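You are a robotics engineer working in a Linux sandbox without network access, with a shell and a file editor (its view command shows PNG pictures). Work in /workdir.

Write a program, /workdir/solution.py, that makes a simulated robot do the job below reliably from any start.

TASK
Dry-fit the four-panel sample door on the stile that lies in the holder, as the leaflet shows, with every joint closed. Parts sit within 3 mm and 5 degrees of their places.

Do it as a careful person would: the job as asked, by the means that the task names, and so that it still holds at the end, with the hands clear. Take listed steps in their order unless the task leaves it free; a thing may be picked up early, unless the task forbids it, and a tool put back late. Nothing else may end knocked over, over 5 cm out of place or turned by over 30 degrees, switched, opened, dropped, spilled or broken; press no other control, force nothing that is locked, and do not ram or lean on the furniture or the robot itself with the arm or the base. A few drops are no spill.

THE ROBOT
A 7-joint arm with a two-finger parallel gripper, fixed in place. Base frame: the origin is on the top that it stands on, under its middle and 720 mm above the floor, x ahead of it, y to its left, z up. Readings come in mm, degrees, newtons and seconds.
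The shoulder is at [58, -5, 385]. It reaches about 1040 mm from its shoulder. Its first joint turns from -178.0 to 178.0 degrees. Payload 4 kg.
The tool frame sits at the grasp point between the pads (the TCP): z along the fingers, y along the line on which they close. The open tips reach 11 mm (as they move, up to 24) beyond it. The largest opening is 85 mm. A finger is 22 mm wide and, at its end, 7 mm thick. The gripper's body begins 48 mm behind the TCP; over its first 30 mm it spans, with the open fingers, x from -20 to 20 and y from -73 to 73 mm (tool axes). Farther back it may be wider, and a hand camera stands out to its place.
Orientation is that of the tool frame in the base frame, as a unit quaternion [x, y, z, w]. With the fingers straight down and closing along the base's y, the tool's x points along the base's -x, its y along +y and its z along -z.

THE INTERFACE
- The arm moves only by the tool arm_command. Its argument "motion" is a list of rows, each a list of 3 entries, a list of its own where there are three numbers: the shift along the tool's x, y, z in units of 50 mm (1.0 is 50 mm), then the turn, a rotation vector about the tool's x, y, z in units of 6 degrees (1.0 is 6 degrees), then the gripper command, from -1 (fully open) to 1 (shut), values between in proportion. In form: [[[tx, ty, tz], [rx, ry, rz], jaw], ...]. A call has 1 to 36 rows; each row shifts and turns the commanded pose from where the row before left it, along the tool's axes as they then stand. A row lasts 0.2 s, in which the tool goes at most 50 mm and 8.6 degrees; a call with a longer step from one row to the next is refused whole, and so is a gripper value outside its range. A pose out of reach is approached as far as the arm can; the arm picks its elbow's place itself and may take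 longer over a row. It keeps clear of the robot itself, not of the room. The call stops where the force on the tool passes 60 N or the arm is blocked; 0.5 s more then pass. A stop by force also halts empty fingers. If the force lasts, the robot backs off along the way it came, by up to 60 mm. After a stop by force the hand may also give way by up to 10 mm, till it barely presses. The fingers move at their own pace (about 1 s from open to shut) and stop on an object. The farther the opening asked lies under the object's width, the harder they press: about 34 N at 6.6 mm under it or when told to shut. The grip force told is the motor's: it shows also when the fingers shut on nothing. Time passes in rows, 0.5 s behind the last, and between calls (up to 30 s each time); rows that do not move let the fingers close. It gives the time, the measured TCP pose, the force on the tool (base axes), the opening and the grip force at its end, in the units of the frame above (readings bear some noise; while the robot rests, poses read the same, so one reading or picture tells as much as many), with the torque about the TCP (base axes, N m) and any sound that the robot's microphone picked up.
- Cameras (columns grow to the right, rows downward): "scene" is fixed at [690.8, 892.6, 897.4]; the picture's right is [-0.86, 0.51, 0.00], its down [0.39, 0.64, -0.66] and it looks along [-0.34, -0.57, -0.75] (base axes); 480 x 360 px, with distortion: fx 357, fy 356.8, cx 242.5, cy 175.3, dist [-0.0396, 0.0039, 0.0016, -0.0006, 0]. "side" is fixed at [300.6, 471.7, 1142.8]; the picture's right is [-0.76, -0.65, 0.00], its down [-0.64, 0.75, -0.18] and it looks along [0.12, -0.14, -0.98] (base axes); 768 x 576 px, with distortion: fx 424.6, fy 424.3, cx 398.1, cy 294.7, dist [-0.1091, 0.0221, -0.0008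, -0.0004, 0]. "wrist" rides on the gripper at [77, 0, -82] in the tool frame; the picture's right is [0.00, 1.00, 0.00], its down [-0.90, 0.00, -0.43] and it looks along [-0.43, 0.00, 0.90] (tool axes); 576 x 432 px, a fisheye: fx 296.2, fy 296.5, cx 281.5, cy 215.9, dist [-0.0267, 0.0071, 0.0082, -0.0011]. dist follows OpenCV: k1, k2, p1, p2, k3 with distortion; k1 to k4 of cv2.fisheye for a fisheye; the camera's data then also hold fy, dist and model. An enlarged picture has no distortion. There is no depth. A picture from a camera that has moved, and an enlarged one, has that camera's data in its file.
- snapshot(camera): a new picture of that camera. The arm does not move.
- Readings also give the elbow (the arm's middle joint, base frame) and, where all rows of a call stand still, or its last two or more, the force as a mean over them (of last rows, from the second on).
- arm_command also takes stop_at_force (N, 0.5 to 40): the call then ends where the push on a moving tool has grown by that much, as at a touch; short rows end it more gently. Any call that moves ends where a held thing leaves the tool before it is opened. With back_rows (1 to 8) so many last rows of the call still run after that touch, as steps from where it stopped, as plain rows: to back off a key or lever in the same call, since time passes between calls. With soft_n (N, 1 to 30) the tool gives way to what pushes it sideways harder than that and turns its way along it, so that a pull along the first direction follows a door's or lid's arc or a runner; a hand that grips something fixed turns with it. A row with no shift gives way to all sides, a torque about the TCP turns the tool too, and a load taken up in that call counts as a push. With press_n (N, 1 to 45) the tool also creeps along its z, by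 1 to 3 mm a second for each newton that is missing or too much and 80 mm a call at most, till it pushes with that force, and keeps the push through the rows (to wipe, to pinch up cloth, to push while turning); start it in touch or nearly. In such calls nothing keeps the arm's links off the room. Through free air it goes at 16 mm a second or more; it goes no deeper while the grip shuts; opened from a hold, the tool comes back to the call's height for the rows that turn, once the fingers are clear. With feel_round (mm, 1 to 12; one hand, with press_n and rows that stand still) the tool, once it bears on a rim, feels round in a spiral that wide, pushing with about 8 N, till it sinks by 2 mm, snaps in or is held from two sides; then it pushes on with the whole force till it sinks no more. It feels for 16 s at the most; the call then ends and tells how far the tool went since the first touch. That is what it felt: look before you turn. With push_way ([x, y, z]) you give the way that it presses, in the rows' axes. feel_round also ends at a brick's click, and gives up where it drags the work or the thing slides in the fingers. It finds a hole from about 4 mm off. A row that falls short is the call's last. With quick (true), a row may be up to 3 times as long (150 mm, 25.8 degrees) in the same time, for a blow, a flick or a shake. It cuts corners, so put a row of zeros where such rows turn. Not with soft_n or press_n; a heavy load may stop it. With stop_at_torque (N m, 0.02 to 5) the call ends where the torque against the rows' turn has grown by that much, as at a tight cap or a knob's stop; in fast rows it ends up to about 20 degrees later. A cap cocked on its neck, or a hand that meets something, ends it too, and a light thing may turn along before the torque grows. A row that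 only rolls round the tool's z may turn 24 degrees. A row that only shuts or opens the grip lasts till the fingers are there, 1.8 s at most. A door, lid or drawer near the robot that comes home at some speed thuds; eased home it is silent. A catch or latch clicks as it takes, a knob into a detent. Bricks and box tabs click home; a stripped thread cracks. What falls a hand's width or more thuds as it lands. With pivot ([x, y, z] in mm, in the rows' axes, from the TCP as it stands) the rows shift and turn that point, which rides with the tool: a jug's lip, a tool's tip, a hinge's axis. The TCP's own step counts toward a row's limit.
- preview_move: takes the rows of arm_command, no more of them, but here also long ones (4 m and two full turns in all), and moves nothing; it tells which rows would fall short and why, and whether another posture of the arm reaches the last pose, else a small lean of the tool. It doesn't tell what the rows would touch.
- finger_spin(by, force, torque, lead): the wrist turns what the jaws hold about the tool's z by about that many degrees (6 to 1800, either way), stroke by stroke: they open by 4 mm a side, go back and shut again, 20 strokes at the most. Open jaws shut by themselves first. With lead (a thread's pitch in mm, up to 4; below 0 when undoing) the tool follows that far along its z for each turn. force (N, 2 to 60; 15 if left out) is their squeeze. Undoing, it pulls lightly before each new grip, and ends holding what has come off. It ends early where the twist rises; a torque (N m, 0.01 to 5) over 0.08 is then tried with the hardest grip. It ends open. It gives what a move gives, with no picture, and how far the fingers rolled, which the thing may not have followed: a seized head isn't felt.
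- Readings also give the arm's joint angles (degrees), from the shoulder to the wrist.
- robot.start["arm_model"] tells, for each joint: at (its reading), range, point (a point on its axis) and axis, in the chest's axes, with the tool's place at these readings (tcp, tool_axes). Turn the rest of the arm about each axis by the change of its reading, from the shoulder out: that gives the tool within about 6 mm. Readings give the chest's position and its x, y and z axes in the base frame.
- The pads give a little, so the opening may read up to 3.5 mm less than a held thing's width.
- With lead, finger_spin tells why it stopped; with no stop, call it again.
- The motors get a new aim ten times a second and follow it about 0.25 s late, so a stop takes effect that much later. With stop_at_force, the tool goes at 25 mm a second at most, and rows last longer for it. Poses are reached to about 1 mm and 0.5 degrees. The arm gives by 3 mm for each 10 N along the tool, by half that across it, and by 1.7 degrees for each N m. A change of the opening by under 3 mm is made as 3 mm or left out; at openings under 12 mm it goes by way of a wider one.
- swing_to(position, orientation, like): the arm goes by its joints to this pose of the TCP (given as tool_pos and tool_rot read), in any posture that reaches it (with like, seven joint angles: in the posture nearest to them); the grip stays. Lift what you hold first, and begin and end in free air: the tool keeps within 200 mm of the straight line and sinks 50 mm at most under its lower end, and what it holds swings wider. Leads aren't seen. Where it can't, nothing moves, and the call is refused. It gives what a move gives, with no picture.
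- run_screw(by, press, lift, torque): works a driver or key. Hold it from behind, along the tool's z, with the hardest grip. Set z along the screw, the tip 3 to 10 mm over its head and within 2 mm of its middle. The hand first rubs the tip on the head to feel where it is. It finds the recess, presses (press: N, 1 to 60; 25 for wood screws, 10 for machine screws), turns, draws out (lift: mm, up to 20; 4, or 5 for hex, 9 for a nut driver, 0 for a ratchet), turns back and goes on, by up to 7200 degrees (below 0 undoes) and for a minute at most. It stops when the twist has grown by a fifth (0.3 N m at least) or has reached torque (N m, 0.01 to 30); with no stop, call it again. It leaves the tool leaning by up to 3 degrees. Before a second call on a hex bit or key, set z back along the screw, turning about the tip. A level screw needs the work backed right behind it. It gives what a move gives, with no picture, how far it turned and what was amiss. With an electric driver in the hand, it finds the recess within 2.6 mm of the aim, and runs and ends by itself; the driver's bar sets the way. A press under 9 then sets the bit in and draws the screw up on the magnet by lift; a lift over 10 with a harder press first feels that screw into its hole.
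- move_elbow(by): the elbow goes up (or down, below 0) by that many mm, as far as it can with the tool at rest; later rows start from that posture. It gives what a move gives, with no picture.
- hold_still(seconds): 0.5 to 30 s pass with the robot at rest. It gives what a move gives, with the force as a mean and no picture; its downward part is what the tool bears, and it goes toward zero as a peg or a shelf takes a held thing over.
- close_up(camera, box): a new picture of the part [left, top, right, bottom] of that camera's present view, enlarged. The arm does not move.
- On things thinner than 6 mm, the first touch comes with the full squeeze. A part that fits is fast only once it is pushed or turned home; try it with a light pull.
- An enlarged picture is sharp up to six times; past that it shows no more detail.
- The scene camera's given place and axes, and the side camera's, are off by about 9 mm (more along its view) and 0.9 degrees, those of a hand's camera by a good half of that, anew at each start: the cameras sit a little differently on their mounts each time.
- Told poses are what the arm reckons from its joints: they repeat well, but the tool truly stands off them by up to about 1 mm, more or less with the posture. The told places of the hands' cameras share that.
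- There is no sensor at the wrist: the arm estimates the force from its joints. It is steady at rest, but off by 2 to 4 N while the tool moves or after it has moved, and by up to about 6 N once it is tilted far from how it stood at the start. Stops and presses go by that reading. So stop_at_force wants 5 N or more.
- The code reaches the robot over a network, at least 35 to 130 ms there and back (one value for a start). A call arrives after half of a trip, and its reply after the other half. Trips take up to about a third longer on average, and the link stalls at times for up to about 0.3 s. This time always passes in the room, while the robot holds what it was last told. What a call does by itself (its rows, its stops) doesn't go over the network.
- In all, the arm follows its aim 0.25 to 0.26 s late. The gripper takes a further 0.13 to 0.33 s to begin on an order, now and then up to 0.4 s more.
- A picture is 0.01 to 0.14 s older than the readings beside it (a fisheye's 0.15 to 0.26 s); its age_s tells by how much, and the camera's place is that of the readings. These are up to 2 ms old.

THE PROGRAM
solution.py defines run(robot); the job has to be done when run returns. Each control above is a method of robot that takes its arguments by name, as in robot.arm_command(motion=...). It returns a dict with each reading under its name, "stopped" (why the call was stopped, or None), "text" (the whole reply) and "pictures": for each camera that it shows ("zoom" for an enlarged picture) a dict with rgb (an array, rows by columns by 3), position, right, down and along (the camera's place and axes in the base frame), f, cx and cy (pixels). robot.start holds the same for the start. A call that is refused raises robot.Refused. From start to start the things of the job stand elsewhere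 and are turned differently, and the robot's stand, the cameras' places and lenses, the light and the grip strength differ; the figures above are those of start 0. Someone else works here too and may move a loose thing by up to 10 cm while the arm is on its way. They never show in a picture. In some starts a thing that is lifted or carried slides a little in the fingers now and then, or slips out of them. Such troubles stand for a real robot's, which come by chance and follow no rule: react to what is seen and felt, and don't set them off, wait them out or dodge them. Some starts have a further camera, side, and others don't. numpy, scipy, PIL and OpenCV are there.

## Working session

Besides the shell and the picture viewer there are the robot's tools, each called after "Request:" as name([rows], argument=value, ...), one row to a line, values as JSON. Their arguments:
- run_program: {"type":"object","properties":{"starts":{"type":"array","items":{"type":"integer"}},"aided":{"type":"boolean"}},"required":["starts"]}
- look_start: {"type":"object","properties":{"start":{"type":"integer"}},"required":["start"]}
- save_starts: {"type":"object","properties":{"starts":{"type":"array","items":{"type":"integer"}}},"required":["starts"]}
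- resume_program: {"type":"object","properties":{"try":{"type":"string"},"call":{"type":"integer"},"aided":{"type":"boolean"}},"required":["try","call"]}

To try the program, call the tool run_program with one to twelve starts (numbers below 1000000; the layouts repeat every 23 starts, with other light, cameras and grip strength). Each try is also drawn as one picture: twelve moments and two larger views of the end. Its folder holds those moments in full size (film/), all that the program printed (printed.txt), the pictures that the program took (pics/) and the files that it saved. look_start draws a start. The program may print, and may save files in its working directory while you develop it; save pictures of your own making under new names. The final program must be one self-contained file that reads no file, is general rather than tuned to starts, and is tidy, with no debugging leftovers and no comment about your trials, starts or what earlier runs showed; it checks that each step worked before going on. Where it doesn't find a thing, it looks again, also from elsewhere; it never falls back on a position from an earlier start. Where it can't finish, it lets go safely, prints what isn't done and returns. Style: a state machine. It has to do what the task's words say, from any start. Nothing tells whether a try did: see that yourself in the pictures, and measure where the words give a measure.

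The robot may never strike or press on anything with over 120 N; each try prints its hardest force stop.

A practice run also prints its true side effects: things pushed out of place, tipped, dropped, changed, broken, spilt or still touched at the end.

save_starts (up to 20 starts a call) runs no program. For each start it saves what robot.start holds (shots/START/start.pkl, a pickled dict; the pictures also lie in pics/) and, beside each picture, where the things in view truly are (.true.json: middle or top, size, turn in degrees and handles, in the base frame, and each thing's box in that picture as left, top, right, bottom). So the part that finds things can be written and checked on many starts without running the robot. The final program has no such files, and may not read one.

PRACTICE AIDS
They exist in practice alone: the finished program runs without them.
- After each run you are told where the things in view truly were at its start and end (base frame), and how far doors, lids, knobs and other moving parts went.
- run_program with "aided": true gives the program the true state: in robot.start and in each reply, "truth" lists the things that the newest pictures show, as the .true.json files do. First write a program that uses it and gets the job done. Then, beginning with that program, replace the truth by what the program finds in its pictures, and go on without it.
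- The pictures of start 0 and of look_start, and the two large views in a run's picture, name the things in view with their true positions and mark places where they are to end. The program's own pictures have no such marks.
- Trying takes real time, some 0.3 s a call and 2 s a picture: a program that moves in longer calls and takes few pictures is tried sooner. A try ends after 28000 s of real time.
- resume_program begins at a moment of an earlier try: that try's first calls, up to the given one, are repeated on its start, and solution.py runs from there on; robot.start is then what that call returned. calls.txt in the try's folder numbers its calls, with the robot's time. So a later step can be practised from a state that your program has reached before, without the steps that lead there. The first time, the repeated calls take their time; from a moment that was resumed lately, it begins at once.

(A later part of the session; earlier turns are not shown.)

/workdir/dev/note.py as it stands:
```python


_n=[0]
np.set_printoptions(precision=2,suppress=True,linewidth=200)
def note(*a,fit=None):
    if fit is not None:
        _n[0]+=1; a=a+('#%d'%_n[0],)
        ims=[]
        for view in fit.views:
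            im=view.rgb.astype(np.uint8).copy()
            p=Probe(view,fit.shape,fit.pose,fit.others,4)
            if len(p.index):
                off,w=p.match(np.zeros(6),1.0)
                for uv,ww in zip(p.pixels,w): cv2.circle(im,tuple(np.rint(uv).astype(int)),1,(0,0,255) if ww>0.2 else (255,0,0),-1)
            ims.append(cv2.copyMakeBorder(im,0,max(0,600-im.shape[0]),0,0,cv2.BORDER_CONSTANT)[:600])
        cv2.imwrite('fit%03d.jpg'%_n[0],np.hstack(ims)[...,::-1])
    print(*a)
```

View /tmp/a.png

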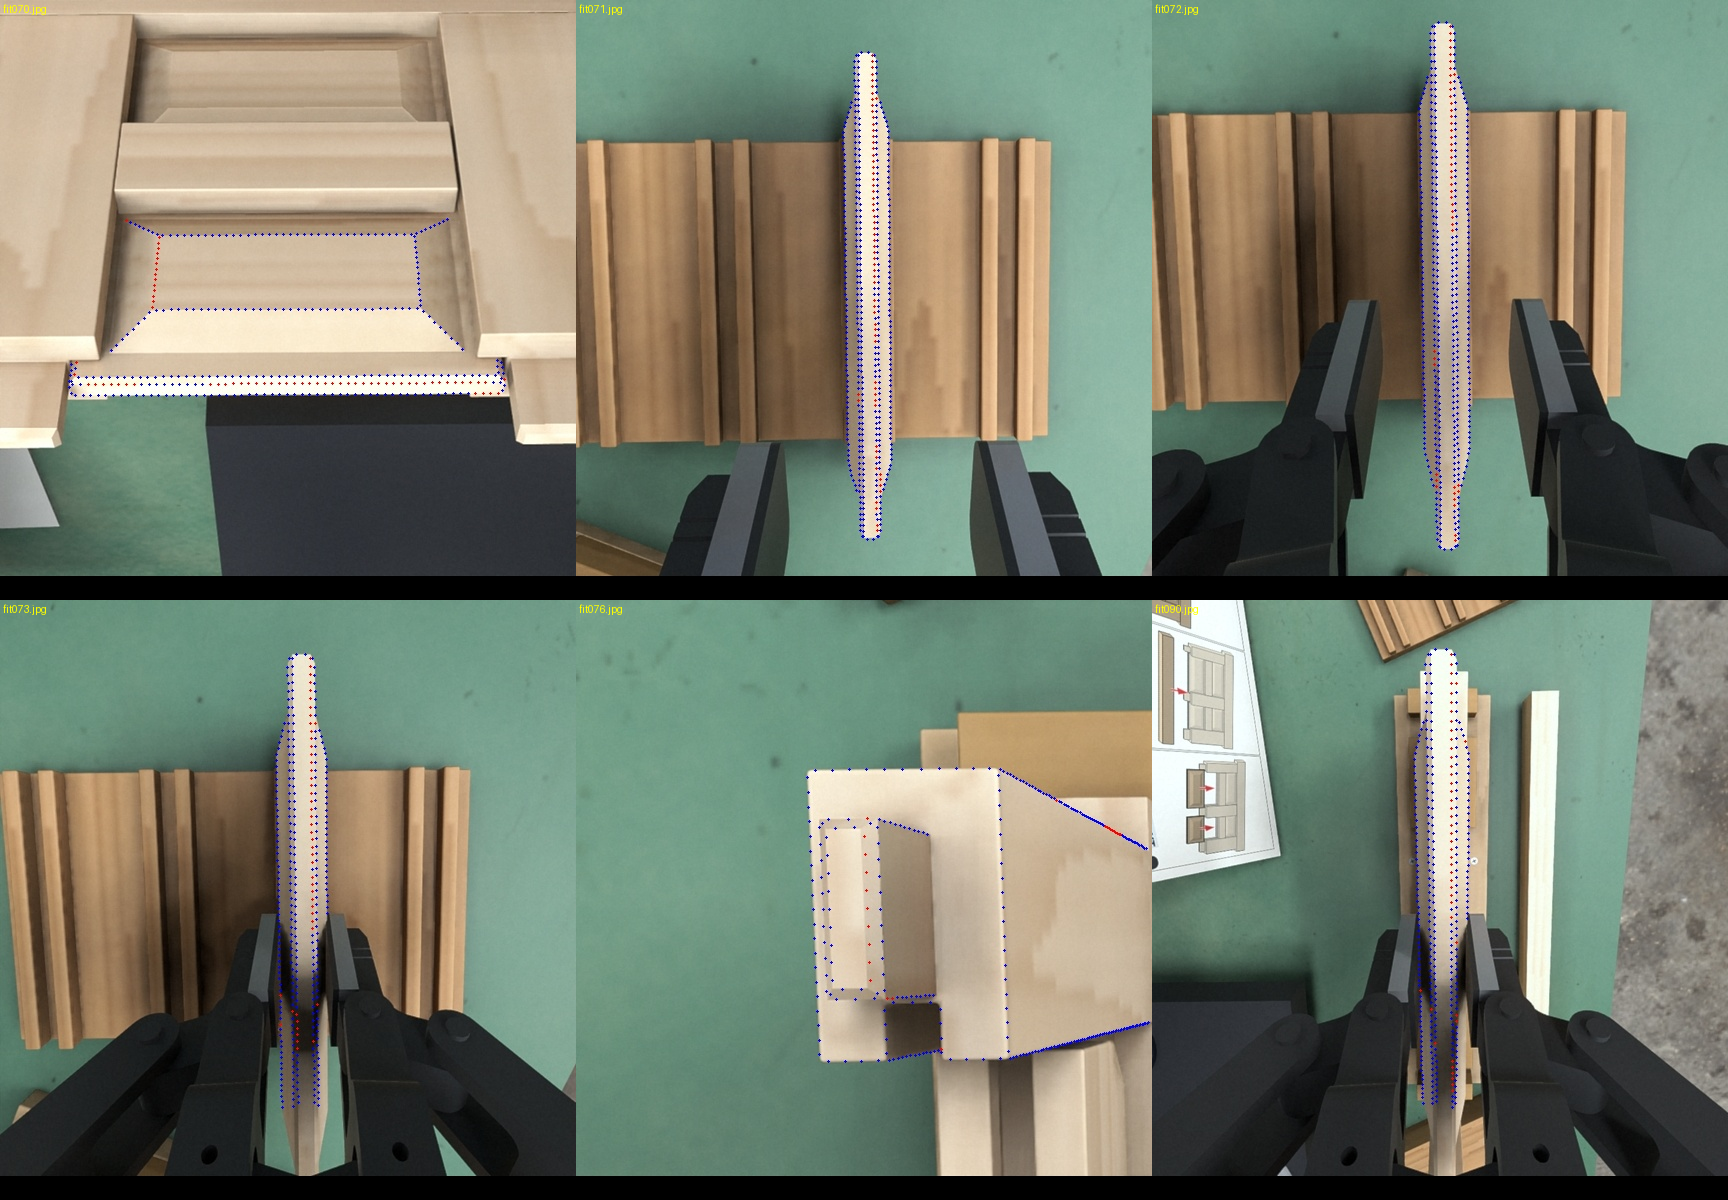

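```bash
cd /workdir; ls; wc -l src/* dev/*; cat build.sh; cat src/a_geom.py src/b_vision.py
```

```text
build.sh
dev
pics
runs
shots
solution.py
src
start0
  244 src/a_geom.py
  224 src/b_vision.py
  126 src/c_survey.py
  166 src/d_arm.py
  140 src/e_bench.py
  310 src/f_job.py
   23 dev/kin.py
   31 dev/lib.py
    9 dev/mont.py
   17 dev/note.py
   16 dev/t1.py
   15 dev/t10.py
   10 dev/t2.py
   17 dev/t3.py
    6 dev/t4.py
   14 dev/t5.py
   29 dev/t6.py
   21 dev/t7.py
   16 dev/t8.py
    7 dev/t9.py
 1441 total
cd /workdir; cat src/[a-z]_*.py dev/note.py "$@" > solution.py; python3 -m pyflakes solution.py 2>/dev/null; python3 -c "import solution"
import collections
import enum
import functools
import itertools

import cv2
import numpy as np
from scipy.optimize import least_squares, linear_sum_assignment
from scipy.spatial import ConvexHull, cKDTree
from scipy.spatial.transform import Rotation


# ----------------------------------------------------------------------------
# Rigid poses: 4 x 4 matrices, in millimetres and degrees
# ----------------------------------------------------------------------------

def pose_of(position=(0, 0, 0), turn=(0, 0, 0)):
    """The pose with this position and rotation vector."""
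    pose = np.eye(4)
    pose[:3, :3] = Rotation.from_rotvec(np.radians(turn)).as_matrix()
    pose[:3, 3] = position
    return pose


def shift(x=0.0, y=0.0, z=0.0):
    return pose_of((x, y, z))


def spin(x=0.0, y=0.0, z=0.0):
    return pose_of(turn=(x, y, z))


def twist_of(pose):
    """Position and rotation vector of a pose, as six numbers."""
    return np.r_[pose[:3, 3], np.degrees(Rotation.from_matrix(pose[:3, :3]).as_rotvec())]


def from_twist(twist):
    return pose_of(twist[:3], twist[3:])


def inverse(pose):
    return np.linalg.inv(pose)


def between(a, b):
    """The twist that takes pose a to pose b, in the axes of a."""
    return twist_of(inverse(a) @ b)


def apply(pose, points):
    return np.asarray(points, float) @ pose[:3, :3].T + pose[:3, 3]


def yaw_of(pose):
    return np.degrees(np.arctan2(pose[1, 0], pose[0, 0]))


def wrap(angle):
    return (angle + 180.0) % 360.0 - 180.0


def norm(vectors):
    return np.linalg.norm(vectors, axis=-1)


def raised(pose, by):
    return shift(z=by) @ pose


def at_height(pose, z):
    return raised(pose, z - pose[2, 3])


def hand_down(yaw, lean=0.0):
    """Fingers down, camera toward yaw; a positive lean tips the hand away from its camera."""
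    return spin(z=yaw) @ spin(y=-lean) @ spin(x=180)


# ----------------------------------------------------------------------------
# Shapes: unions of convex solids. Every part has x along the door, y through
# it and z up, about its own middle.
# ----------------------------------------------------------------------------

class Shape:
    """Convex solids, each given by its corners, with sample points along the outer edges."""

    def __init__(self, solids, spacing=2.0):
        self.solids, planes = solids, []
        for corners in solids:
            faces = ConvexHull(corners).equations
            planes.append(faces[np.unique(faces.round(4) + 0.0, axis=0, return_index=True)[1]])
        self.planes = np.vstack(planes)
        self.starts = np.cumsum([0] + [len(p) for p in planes[:-1]])
        self.low, self.high = np.vstack(solids).min(0), np.vstack(solids).max(0)
        edges = []
        for corners, faces in zip(solids, planes):
            on = np.abs(corners @ faces[:, :3].T + faces[:, 3]) < 1e-3
            for i, j in itertools.combinations(range(len(corners)), 2):
                if (on[i] & on[j]).sum() == 2:
                    edges.append(self.edge(corners[i], corners[j], faces[on[i] & on[j], :3], spacing))
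        self.points, self.tangents, self.faces = map(np.concatenate, zip(*edges))
        self.lines = np.repeat(np.arange(len(edges)), [len(e[0]) for e in edges])

    def edge(self, a, b, faces, spacing):
        """Points, tangents and face normals where this edge is not buried in another solid."""
        count = round(norm(b - a) / spacing - 0.4)
        points = a + (b - a) * (np.arange(count)[:, None] + 0.5) / max(count, 1)
        for mix in ((1, -0.2), (-0.2, 1)):
            points = points[~self.holds(points + 0.05 * np.dot(mix, faces))]
        count = len(points)
        return points, np.tile((b - a) / norm(b - a), (count, 1)), np.tile(faces, (count, 1, 1))

    def distance(self, points):
        """About how far outside the solid each point lies; below zero inside."""
        heights = points @ self.planes[:, :3].T + self.planes[:, 3]
        return np.maximum.reduceat(heights, self.starts, axis=1).min(1)

    def holds(self, points):
        return self.distance(points) < 0

    def hides(self, eye, points, margin):
        """Which points this solid hides from the eye (both in its own frame)."""
        heights = points @ self.planes[:, :3].T + self.planes[:, 3] - margin
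        rates = (eye - points) @ self.planes[:, :3].T
        rates[np.abs(rates) < 1e-9] = 1e-9
        crossing = -heights / rates
        enters = np.maximum.reduceat(np.where(rates < 0, crossing, 0), self.starts, axis=1)
        leaves = np.minimum.reduceat(np.where(rates > 0, crossing, 1), self.starts, axis=1)
        return (leaves > enters).any(1)

    def corners(self):
        return box(*np.column_stack([self.low, self.high]).ravel())


def clearance(shape, pose, things):
    """About how far a shape stays from the nearest of some (shape, pose) things."""
    return min((min(other.distance(apply(inverse(place) @ pose, shape.points)).min(),
                    shape.distance(apply(inverse(pose) @ place, other.points[::2])).min())
                for other, place in things), default=np.inf)


def box(x0, x1, y0, y1, z0, z1):
    return np.array(list(itertools.product((x0, x1), (y0, y1), (z0, z1))), float)


def slab(length, width, z0, z1, x=0.0, y=0.0):
    return box(x - length / 2, x + length / 2, y - width / 2, y + width / 2, z0, z1)


def tenon(length, height, x=0.0):
    """A tongue with chamfered upper and lower ends."""
    half, cut = height / 2, 2 * CHAMFER
    return np.vstack([slab(length, TONGUE, CHAMFER - half, half - CHAMFER, x),
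                      slab(length - cut, TONGUE - cut, -half, half, x)])


THICK = 26.0            # of stiles, rails and muntins
GROOVE = 7.6            # width of the grooves
GROOVE_DEPTH = 8.0
TONGUE = 7.0            # thickness of tenons and panel rims
CHAMFER = 1.2
TENON = 24.0            # length of a rail's tenons
RAIL = 140.0            # a rail from shoulder to shoulder
STILE_LENGTH = 424.0
STILE_HEIGHT = 40.0
STILE_TOP = 52.0        # top of the stile in the holder
RAIL_WIDTH = {"wide": 60.0, "lock": 50.0, "narrow": 40.0}
RAIL_PLACE = {"wide": -170.0, "lock": -15.0, "narrow": 180.0}
BAY_WIDTH = {"short": 100.0, "long": 150.0}
BAY_PLACE = {"short": -90.0, "long": 85.0}
PANEL_HEIGHT = 70.5
MUNTIN_HEIGHT = 30.0


def cheeks(length, height):
    return [slab(length, (THICK - GROOVE) / 2, -height / 2, height / 2, y=side * (THICK + GROOVE) / 4)
            for side in (-1, 1)]


def stile_shape():
    ends = [-STILE_LENGTH / 2, STILE_LENGTH / 2]
    ends[1:1] = [x + side * (RAIL_WIDTH[name] / 2 - 8.8)
                 for name, x in RAIL_PLACE.items() for side in (-1, 1)]
    tops = (20, -6, 12, -6, 12, -6, 20)
    core = [box(a, b, -GROOVE / 2, GROOVE / 2, -20, top) for a, b, top in zip(ends, ends[1:], tops)]
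    return Shape(cheeks(STILE_LENGTH, STILE_HEIGHT) + core)


def rail_shape(name):
    half = RAIL_WIDTH[name] / 2
    left = -half if name == "wide" else GROOVE_DEPTH - half
    right = half if name == "narrow" else half - GROOVE_DEPTH
    core = box(left, right, -GROOVE / 2, GROOVE / 2, -RAIL / 2, RAIL / 2)
    return Shape(cheeks(2 * half, RAIL) + [core, tenon(2 * half - 18, RAIL + 2 * TENON)])


def muntin_shape(bay):
    body, core = BAY_WIDTH[bay] - 2, MUNTIN_HEIGHT - 2 * GROOVE_DEPTH
    stubs = [tenon(7.0, core, side * (body + 7) / 2) for side in (-1, 1)]
    return Shape(cheeks(body, MUNTIN_HEIGHT) + [slab(body, GROOVE, -core / 2, core / 2)] + stubs)


def panel_shape(bay):
    def layer(inset, thickness):
        half = PANEL_HEIGHT / 2 - inset
        return slab(BAY_WIDTH[bay] + 14 - 2 * inset, thickness, -half, half)

    return Shape([np.vstack([layer(0, TONGUE - 2 * CHAMFER), layer(1.5, TONGUE)]),
                  np.vstack([layer(9.6, TONGUE), layer(21, 16)])])


def finger_reach(opening):
    """How far the finger tips reach beyond the TCP."""
    return float(np.interp(opening, (0, 26, 50, 70, 85), (24, 23.5, 20.5, 16, 11)))


@functools.cache
def hand_shape(opening, with_camera=True):
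    """The gripper with its camera in the tool frame, about as it takes up room."""
    half, tip = opening / 2, finger_reach(opening)
    knuckle = float(np.interp(opening, (0, 40, 85), (63, 67, 73)))
    solids = [slab(40, 76, -100, -48)]
    if with_camera:
        solids += [slab(76, 90, -260, -95), box(-50, -25, -18, 18, -120, -80),
                   box(66, 101, -18, 18, -110, -80), box(30, 88, -46, 46, -170, -135)]
    for side in (-1, 1):
        solids.append(slab(23, 10, tip - 40, tip, y=side * (half + 5)))
        solids.append(np.vstack([slab(38, 20, tip - 44, tip - 36, y=side * (half + 10)),
                                 slab(38, 60, -85, -62, y=side * (knuckle - 30))]))
    return Shape(solids, spacing=6.0)


STILE = stile_shape()
LOOSE_STILE = Shape([slab(STILE_LENGTH, THICK, -20, 20)])
RAILS = {name: rail_shape(name) for name in RAIL_WIDTH}
MUNTINS = {bay: muntin_shape(bay) for bay in BAY_WIDTH}
PANELS = {bay: panel_shape(bay) for bay in BAY_WIDTH}
HOLDER = Shape([slab(470, 100, 0, 12)]
               + [slab(22, 67, 12, 36, x=s * 224) for s in (-1, 1)]
               + [slab(89, 20, 12, 36, x=s * 145.5, y=t * 23.5) for s in (-1, 1) for t in (-1, 1)])
BLOCK = Shape([slab(100, 270, 0, 34)])
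STAND = Shape([slab(130, 220, 0, 12)]
              + [slab(130, 7, 12, 20, y=y + s * 8) for y in (-90, -30, 30, 90) for s in (-1, 1)])


# ----------------------------------------------------------------------------
# Vision: fitting the edges of known shapes to pictures
# ----------------------------------------------------------------------------

class View:
    """A picture with its lens, its pose and the solids that may block its sight."""

    def __init__(self, picture, correction=np.eye(4)):
        self.rgb = np.asarray(picture["rgb"], np.float32)
        axes = np.column_stack([picture["right"], picture["down"], picture["along"]])
        self.told = pose_of(picture["position"],
                            np.degrees(Rotation.from_matrix(axes).as_rotvec()))
        self.pose = self.told @ correction
        self.focal = np.array([picture["f"], picture.get("fy", picture["f"])], float)
        self.centre = np.array([picture["cx"], picture["cy"]], float)
        self.model, self.dist = picture.get("model"), picture.get("dist")
        self.size = np.array(self.rgb.shape[1::-1])
        self.blockers = []
        self.blurred = {}
        self.unblocked = None

    def project(self, points):
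        """Pixels of points in the base frame; far outside for those out of sight."""
        p = apply(inverse(self.pose), points)
        flat = p[..., :2] / np.maximum(p[..., 2:], 1e-3)
        r = np.maximum(norm(flat), 1e-9)[..., None]
        if self.model == "fisheye":
            angle = np.arctan(r)
            flat = flat / r * angle * np.polyval([*self.dist[::-1], 1], angle ** 2)
        elif self.model == "radial":
            k1, k2, p1, p2, k3 = self.dist
            x, y, rr = flat[..., :1], flat[..., 1:], np.minimum(r * r, 4)
            flat = flat * np.polyval([k3, k2, k1, 1], rr) + np.concatenate(
                [2 * p1 * x * y + p2 * (rr + 2 * x * x), p1 * (rr + 2 * y * y) + 2 * p2 * x * y], -1)
        return np.where(r < 2.2, flat * self.focal + self.centre, -1e4)

    def shows(self, pixels, margin=3):
        return ((pixels > margin) & (pixels < self.size - 1 - margin)).all(-1)

    def sees(self, points, blockers):
        seen = self.shows(self.project(points))
        for shape, pose, margin in blockers + self.blockers:
            local = inverse(pose)
            seen[seen] = ~shape.hides(apply(local, self.pose[:3, 3]), apply(local, points[seen]),
                                      margin)
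        return seen

    def clear(self):
        """The pixels that none of the blockers covers."""
        if self.unblocked is None:
            covered = np.zeros(self.rgb.shape[:2], np.uint8)
            for shape, pose, _ in self.blockers:
                for solid in shape.solids:
                    rim = (solid[:, None] + solid) / 2
                    pixels = self.project(apply(pose, rim.reshape(-1, 3)))
                    pixels = pixels[pixels[:, 0] > -1e3].astype(np.int32)
                    if len(pixels):
                        cv2.fillConvexPoly(covered, cv2.convexHull(pixels), 1)
            self.unblocked = cv2.dilate(covered, np.ones((13, 13))) == 0
        return self.unblocked

    def sample(self, pixels, blur):
        if blur not in self.blurred:
            self.blurred[blur] = cv2.GaussianBlur(self.rgb, (0, 0), blur)
        grid = pixels.reshape(len(pixels), -1, 2).astype(np.float32)
        colours = cv2.remap(self.blurred[blur], grid, None, cv2.INTER_LINEAR,
                            borderMode=cv2.BORDER_REPLICATE)
        return colours.reshape(*pixels.shape[:-1], 3)


class Probe:
    """What one picture shows across each visible edge point of a shape."""

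    def __init__(self, view, shape, pose, others, reach, step=1):
        points = apply(pose, shape.points)
        blockers = [(shape, pose, -0.05)] + [(s, p, 0.3) for s, p in others]
        eye = apply(inverse(pose), view.pose[:3, 3])
        fronts = (np.einsum("nij,nj->ni", shape.faces, eye - shape.points) > 0).sum(1)
        index = np.flatnonzero(fronts > 0)
        index = index[view.sees(points[index], blockers)]
        pixels = view.project(points[index])
        along = view.project(points[index] + shape.tangents[index] @ pose[:3, :3].T) - pixels
        depth = norm(points[index] - view.pose[:3, 3])
        facing = norm(along) * depth / view.focal[0]
        keep = (facing > 0.12) & ~self.crowded(pixels, along, depth, shape.lines[index])
        self.index, self.pixels = index[keep], pixels[keep]
        self.weight = np.minimum(facing[keep] * 1.5, 1) * np.where(fronts[self.index] == 1, 1.0, 0.5)
        along = along[keep] / norm(along[keep])[:, None]
        self.normal = along[:, ::-1] * (1, -1)
        self.step, self.reach = step, reach
        local = shape.points[self.index]
        self.slopes = np.column_stack(
            [((view.project(apply(pose @ from_twist(0.02 * unit), local)) - self.pixels)
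              * self.normal).sum(1) for unit in np.eye(6)]) / (0.02 * step)
        self.offsets = np.zeros((len(local), 2 * reach + 1))
        self.peaks = self.offsets.copy()
        if len(local):
            self.find_peaks(view, along)

    @staticmethod
    def crowded(pixels, along, depth, lines):
        """Points that lie too close beside a nearer, parallel edge to be told from it."""
        hidden = np.zeros(len(pixels), bool)
        if len(pixels) > 1:
            unit = along / np.maximum(norm(along), 1e-6)[:, None]
            radius = max(4.0, 1.5 * np.percentile(norm(along), 90))
            i, j = cKDTree(pixels).query_pairs(radius, output_type="ndarray").T
            across = np.abs(((pixels[j] - pixels[i]) * unit[i, ::-1] * (1, -1)).sum(1))
            close = (lines[i] != lines[j]) & (across < 3) & (np.abs((unit[i] * unit[j]).sum(1)) > 0.95)
            close &= np.abs(depth[i] - depth[j]) > 3
            hidden[np.where(depth[i] > depth[j], i, j)[close]] = True
        return hidden

    def find_peaks(self, view, along):
        across = np.arange(-self.reach - 2, self.reach + 3) * self.step
        grid = (self.pixels[:, None, None] + across[:, None, None] * self.normal[:, None, None]
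                + np.array([-2, -1, 0, 1, 2])[:, None] * 1.2 * along[:, None, None])
        colours = view.sample(grid, 0.7 * self.step).mean(2)
        rise = norm(colours[:, 2:] - colours[:, :-2]) / 2
        left, mid, right = rise[:, :-2], rise[:, 1:-1], rise[:, 2:]
        strength = np.maximum(mid - 1.5, 0)
        strength *= (mid >= left) & (mid > right) & view.shows(grid[:, 2:-2, 2], 1)
        self.peaks = strength / (strength + 7)
        bend = np.minimum(left - 2 * mid + right, -1e-6)
        self.offsets = (np.arange(-self.reach, self.reach + 1)
                        + np.clip(0.5 * (left - right) / bend, -0.5, 0.5))

    def match(self, twist, width):
        """The offset and the worth of the best edge near where the twist puts each point."""
        worth = self.peaks * np.exp(-0.5 * ((self.offsets - (self.slopes @ twist)[:, None]) / width) ** 2)
        best = worth.argmax(1)[:, None]
        return (np.take_along_axis(self.offsets, best, 1)[:, 0],
                np.take_along_axis(worth, best, 1)[:, 0])


class Fit:
    """The pose of a shape that best explains its edges in some pictures.

    spread holds the expected error of the guess, as a twist about the pivot.
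    support tells, for each axis, which share of the edges that fix it were found.
    """

    def __init__(self, views, shape, guess, spread, others=(), pivot=(0, 0, 0)):
        self.views, self.shape, self.others = views, shape, list(others)
        self.guess = self.pose = guess
        self.basis = np.diag(np.asarray(spread, float))
        self.basis[:3, 3:] = np.radians(np.cross(pivot, self.basis[3:, 3:])).T
        self.support, self.seen = np.zeros(6), np.zeros(6)
        self.covariance = self.basis @ self.basis.T
        self.count, self.score = 0, 0.0
        probes = self.probes(1)
        if sum(len(p.index) for p in probes) < 8:
            return
        travel = 2.5 * np.percentile(np.abs(np.vstack([p.slopes for p in probes]) @ self.basis), 99, 0)
        while travel.max() > 3:
            step = max(1, int(np.ceil(travel.max() / 14)))
            self.search(travel, step)
            travel = np.minimum(travel, 2.5 * step)
        for widths in ((3, 2.5, 2, 1.5), (2, 1.5, 1.2, 1.0), (1.2, 1.0, 1.0)):
            self.refine(widths)

    def probes(self, reach, step=1):
        return [Probe(v, self.shape, self.pose, self.others, reach, step) for v in self.views]

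    def search(self, travel, step):
        """Try a grid of poses along the three axes that move the edges most."""
        reach = 26
        probes = self.probes(reach, step)
        slopes = np.vstack([p.slopes for p in probes]) @ self.basis
        if not len(slopes):
            return
        table = np.vstack([p.peaks * p.weight[:, None] for p in probes]).astype(np.float32)
        table = np.maximum(table, 0.75 * cv2.dilate(table, np.ones((1, 3))))
        table = np.maximum(table, 0.35 * cv2.dilate(table, np.ones((1, 3))))
        table = np.pad(table, ((0, 0), (1, 1)))
        axes = np.argsort(-travel)[:3]
        unit = 1 / np.maximum(np.percentile(np.abs(slopes[:, axes]), 99, 0), 1e-6)
        counts = np.minimum(np.ceil(travel[axes] / step), 14)
        grid = np.array(list(itertools.product(*(np.arange(-n, n + 1) for n in counts)))) * unit
        thin = slice(None, None, len(slopes) // 700 + 1)
        slopes, table = slopes[thin], table[thin]
        column = np.clip(np.rint(grid.astype(np.float32) @ slopes[:, axes].T.astype(np.float32))
                         + reach + 1, 0, 2 * reach + 2).astype(np.int16)
        off = np.linalg.solve(self.basis, between(self.guess, self.pose))[axes]
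        score = table[np.arange(len(table)), column].sum(1) - 0.3 * ((grid + off) ** 2).sum(1)
        self.pose = self.pose @ from_twist(self.basis[:, axes] @ grid[score.argmax()])

    def refine(self, widths):
        probes = self.probes(7)
        slopes = np.vstack([p.slopes for p in probes])
        if not len(slopes):
            return
        share = np.concatenate([p.weight for p in probes])
        prior = inverse(self.basis @ self.basis.T)
        off, twist = between(self.guess, self.pose), np.zeros(6)
        for width in widths:
            offset, worth = map(np.concatenate, zip(*(p.match(twist, width) for p in probes)))
            weighted = slopes.T * worth * share / 1.5
            self.covariance = inverse(weighted @ slopes + prior)
            twist = self.covariance @ (weighted @ offset - prior @ off)
        self.pose = self.pose @ from_twist(twist)
        found = worth > 0.2
        pull = (slopes / np.maximum(np.abs(slopes).max(0), 1e-9)) ** 2 * share[:, None]
        self.seen = pull.sum(0)
        self.support = found @ pull / np.maximum(self.seen, 1e-9)
        self.count, self.score = len(found), float(found @ share / share.sum())


def calibrate(sightings, stile):
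    """How the hand camera sits on its mount, from (view, fit) pairs of the stile in the holder."""
    arm_error = np.diag([0.35, 0.35, 0.35, 0.05, 0.05, 0.05]) ** 2
    seen = [(view.told, inverse(view.pose) @ fit.pose,
             np.linalg.cholesky(inverse(fit.covariance + arm_error)).T) for view, fit in sightings]
    spread = np.array([4, 4, 6, 0.6, 0.6, 0.6, 30, 30, 0.4, 0.08, 0.05, 5])

    def errors(x):
        mount, pose = from_twist(x[:6]), stile @ from_twist(x[6:])
        return np.concatenate([w @ between(pose, told @ mount @ relative)
                               for told, relative, w in seen] + [x / spread])

    best = least_squares(errors, np.zeros(12), loss="soft_l1", f_scale=2.0)
    return from_twist(best.x[:6]), stile @ from_twist(best.x[6:]), float(np.abs(best.fun).max())
```

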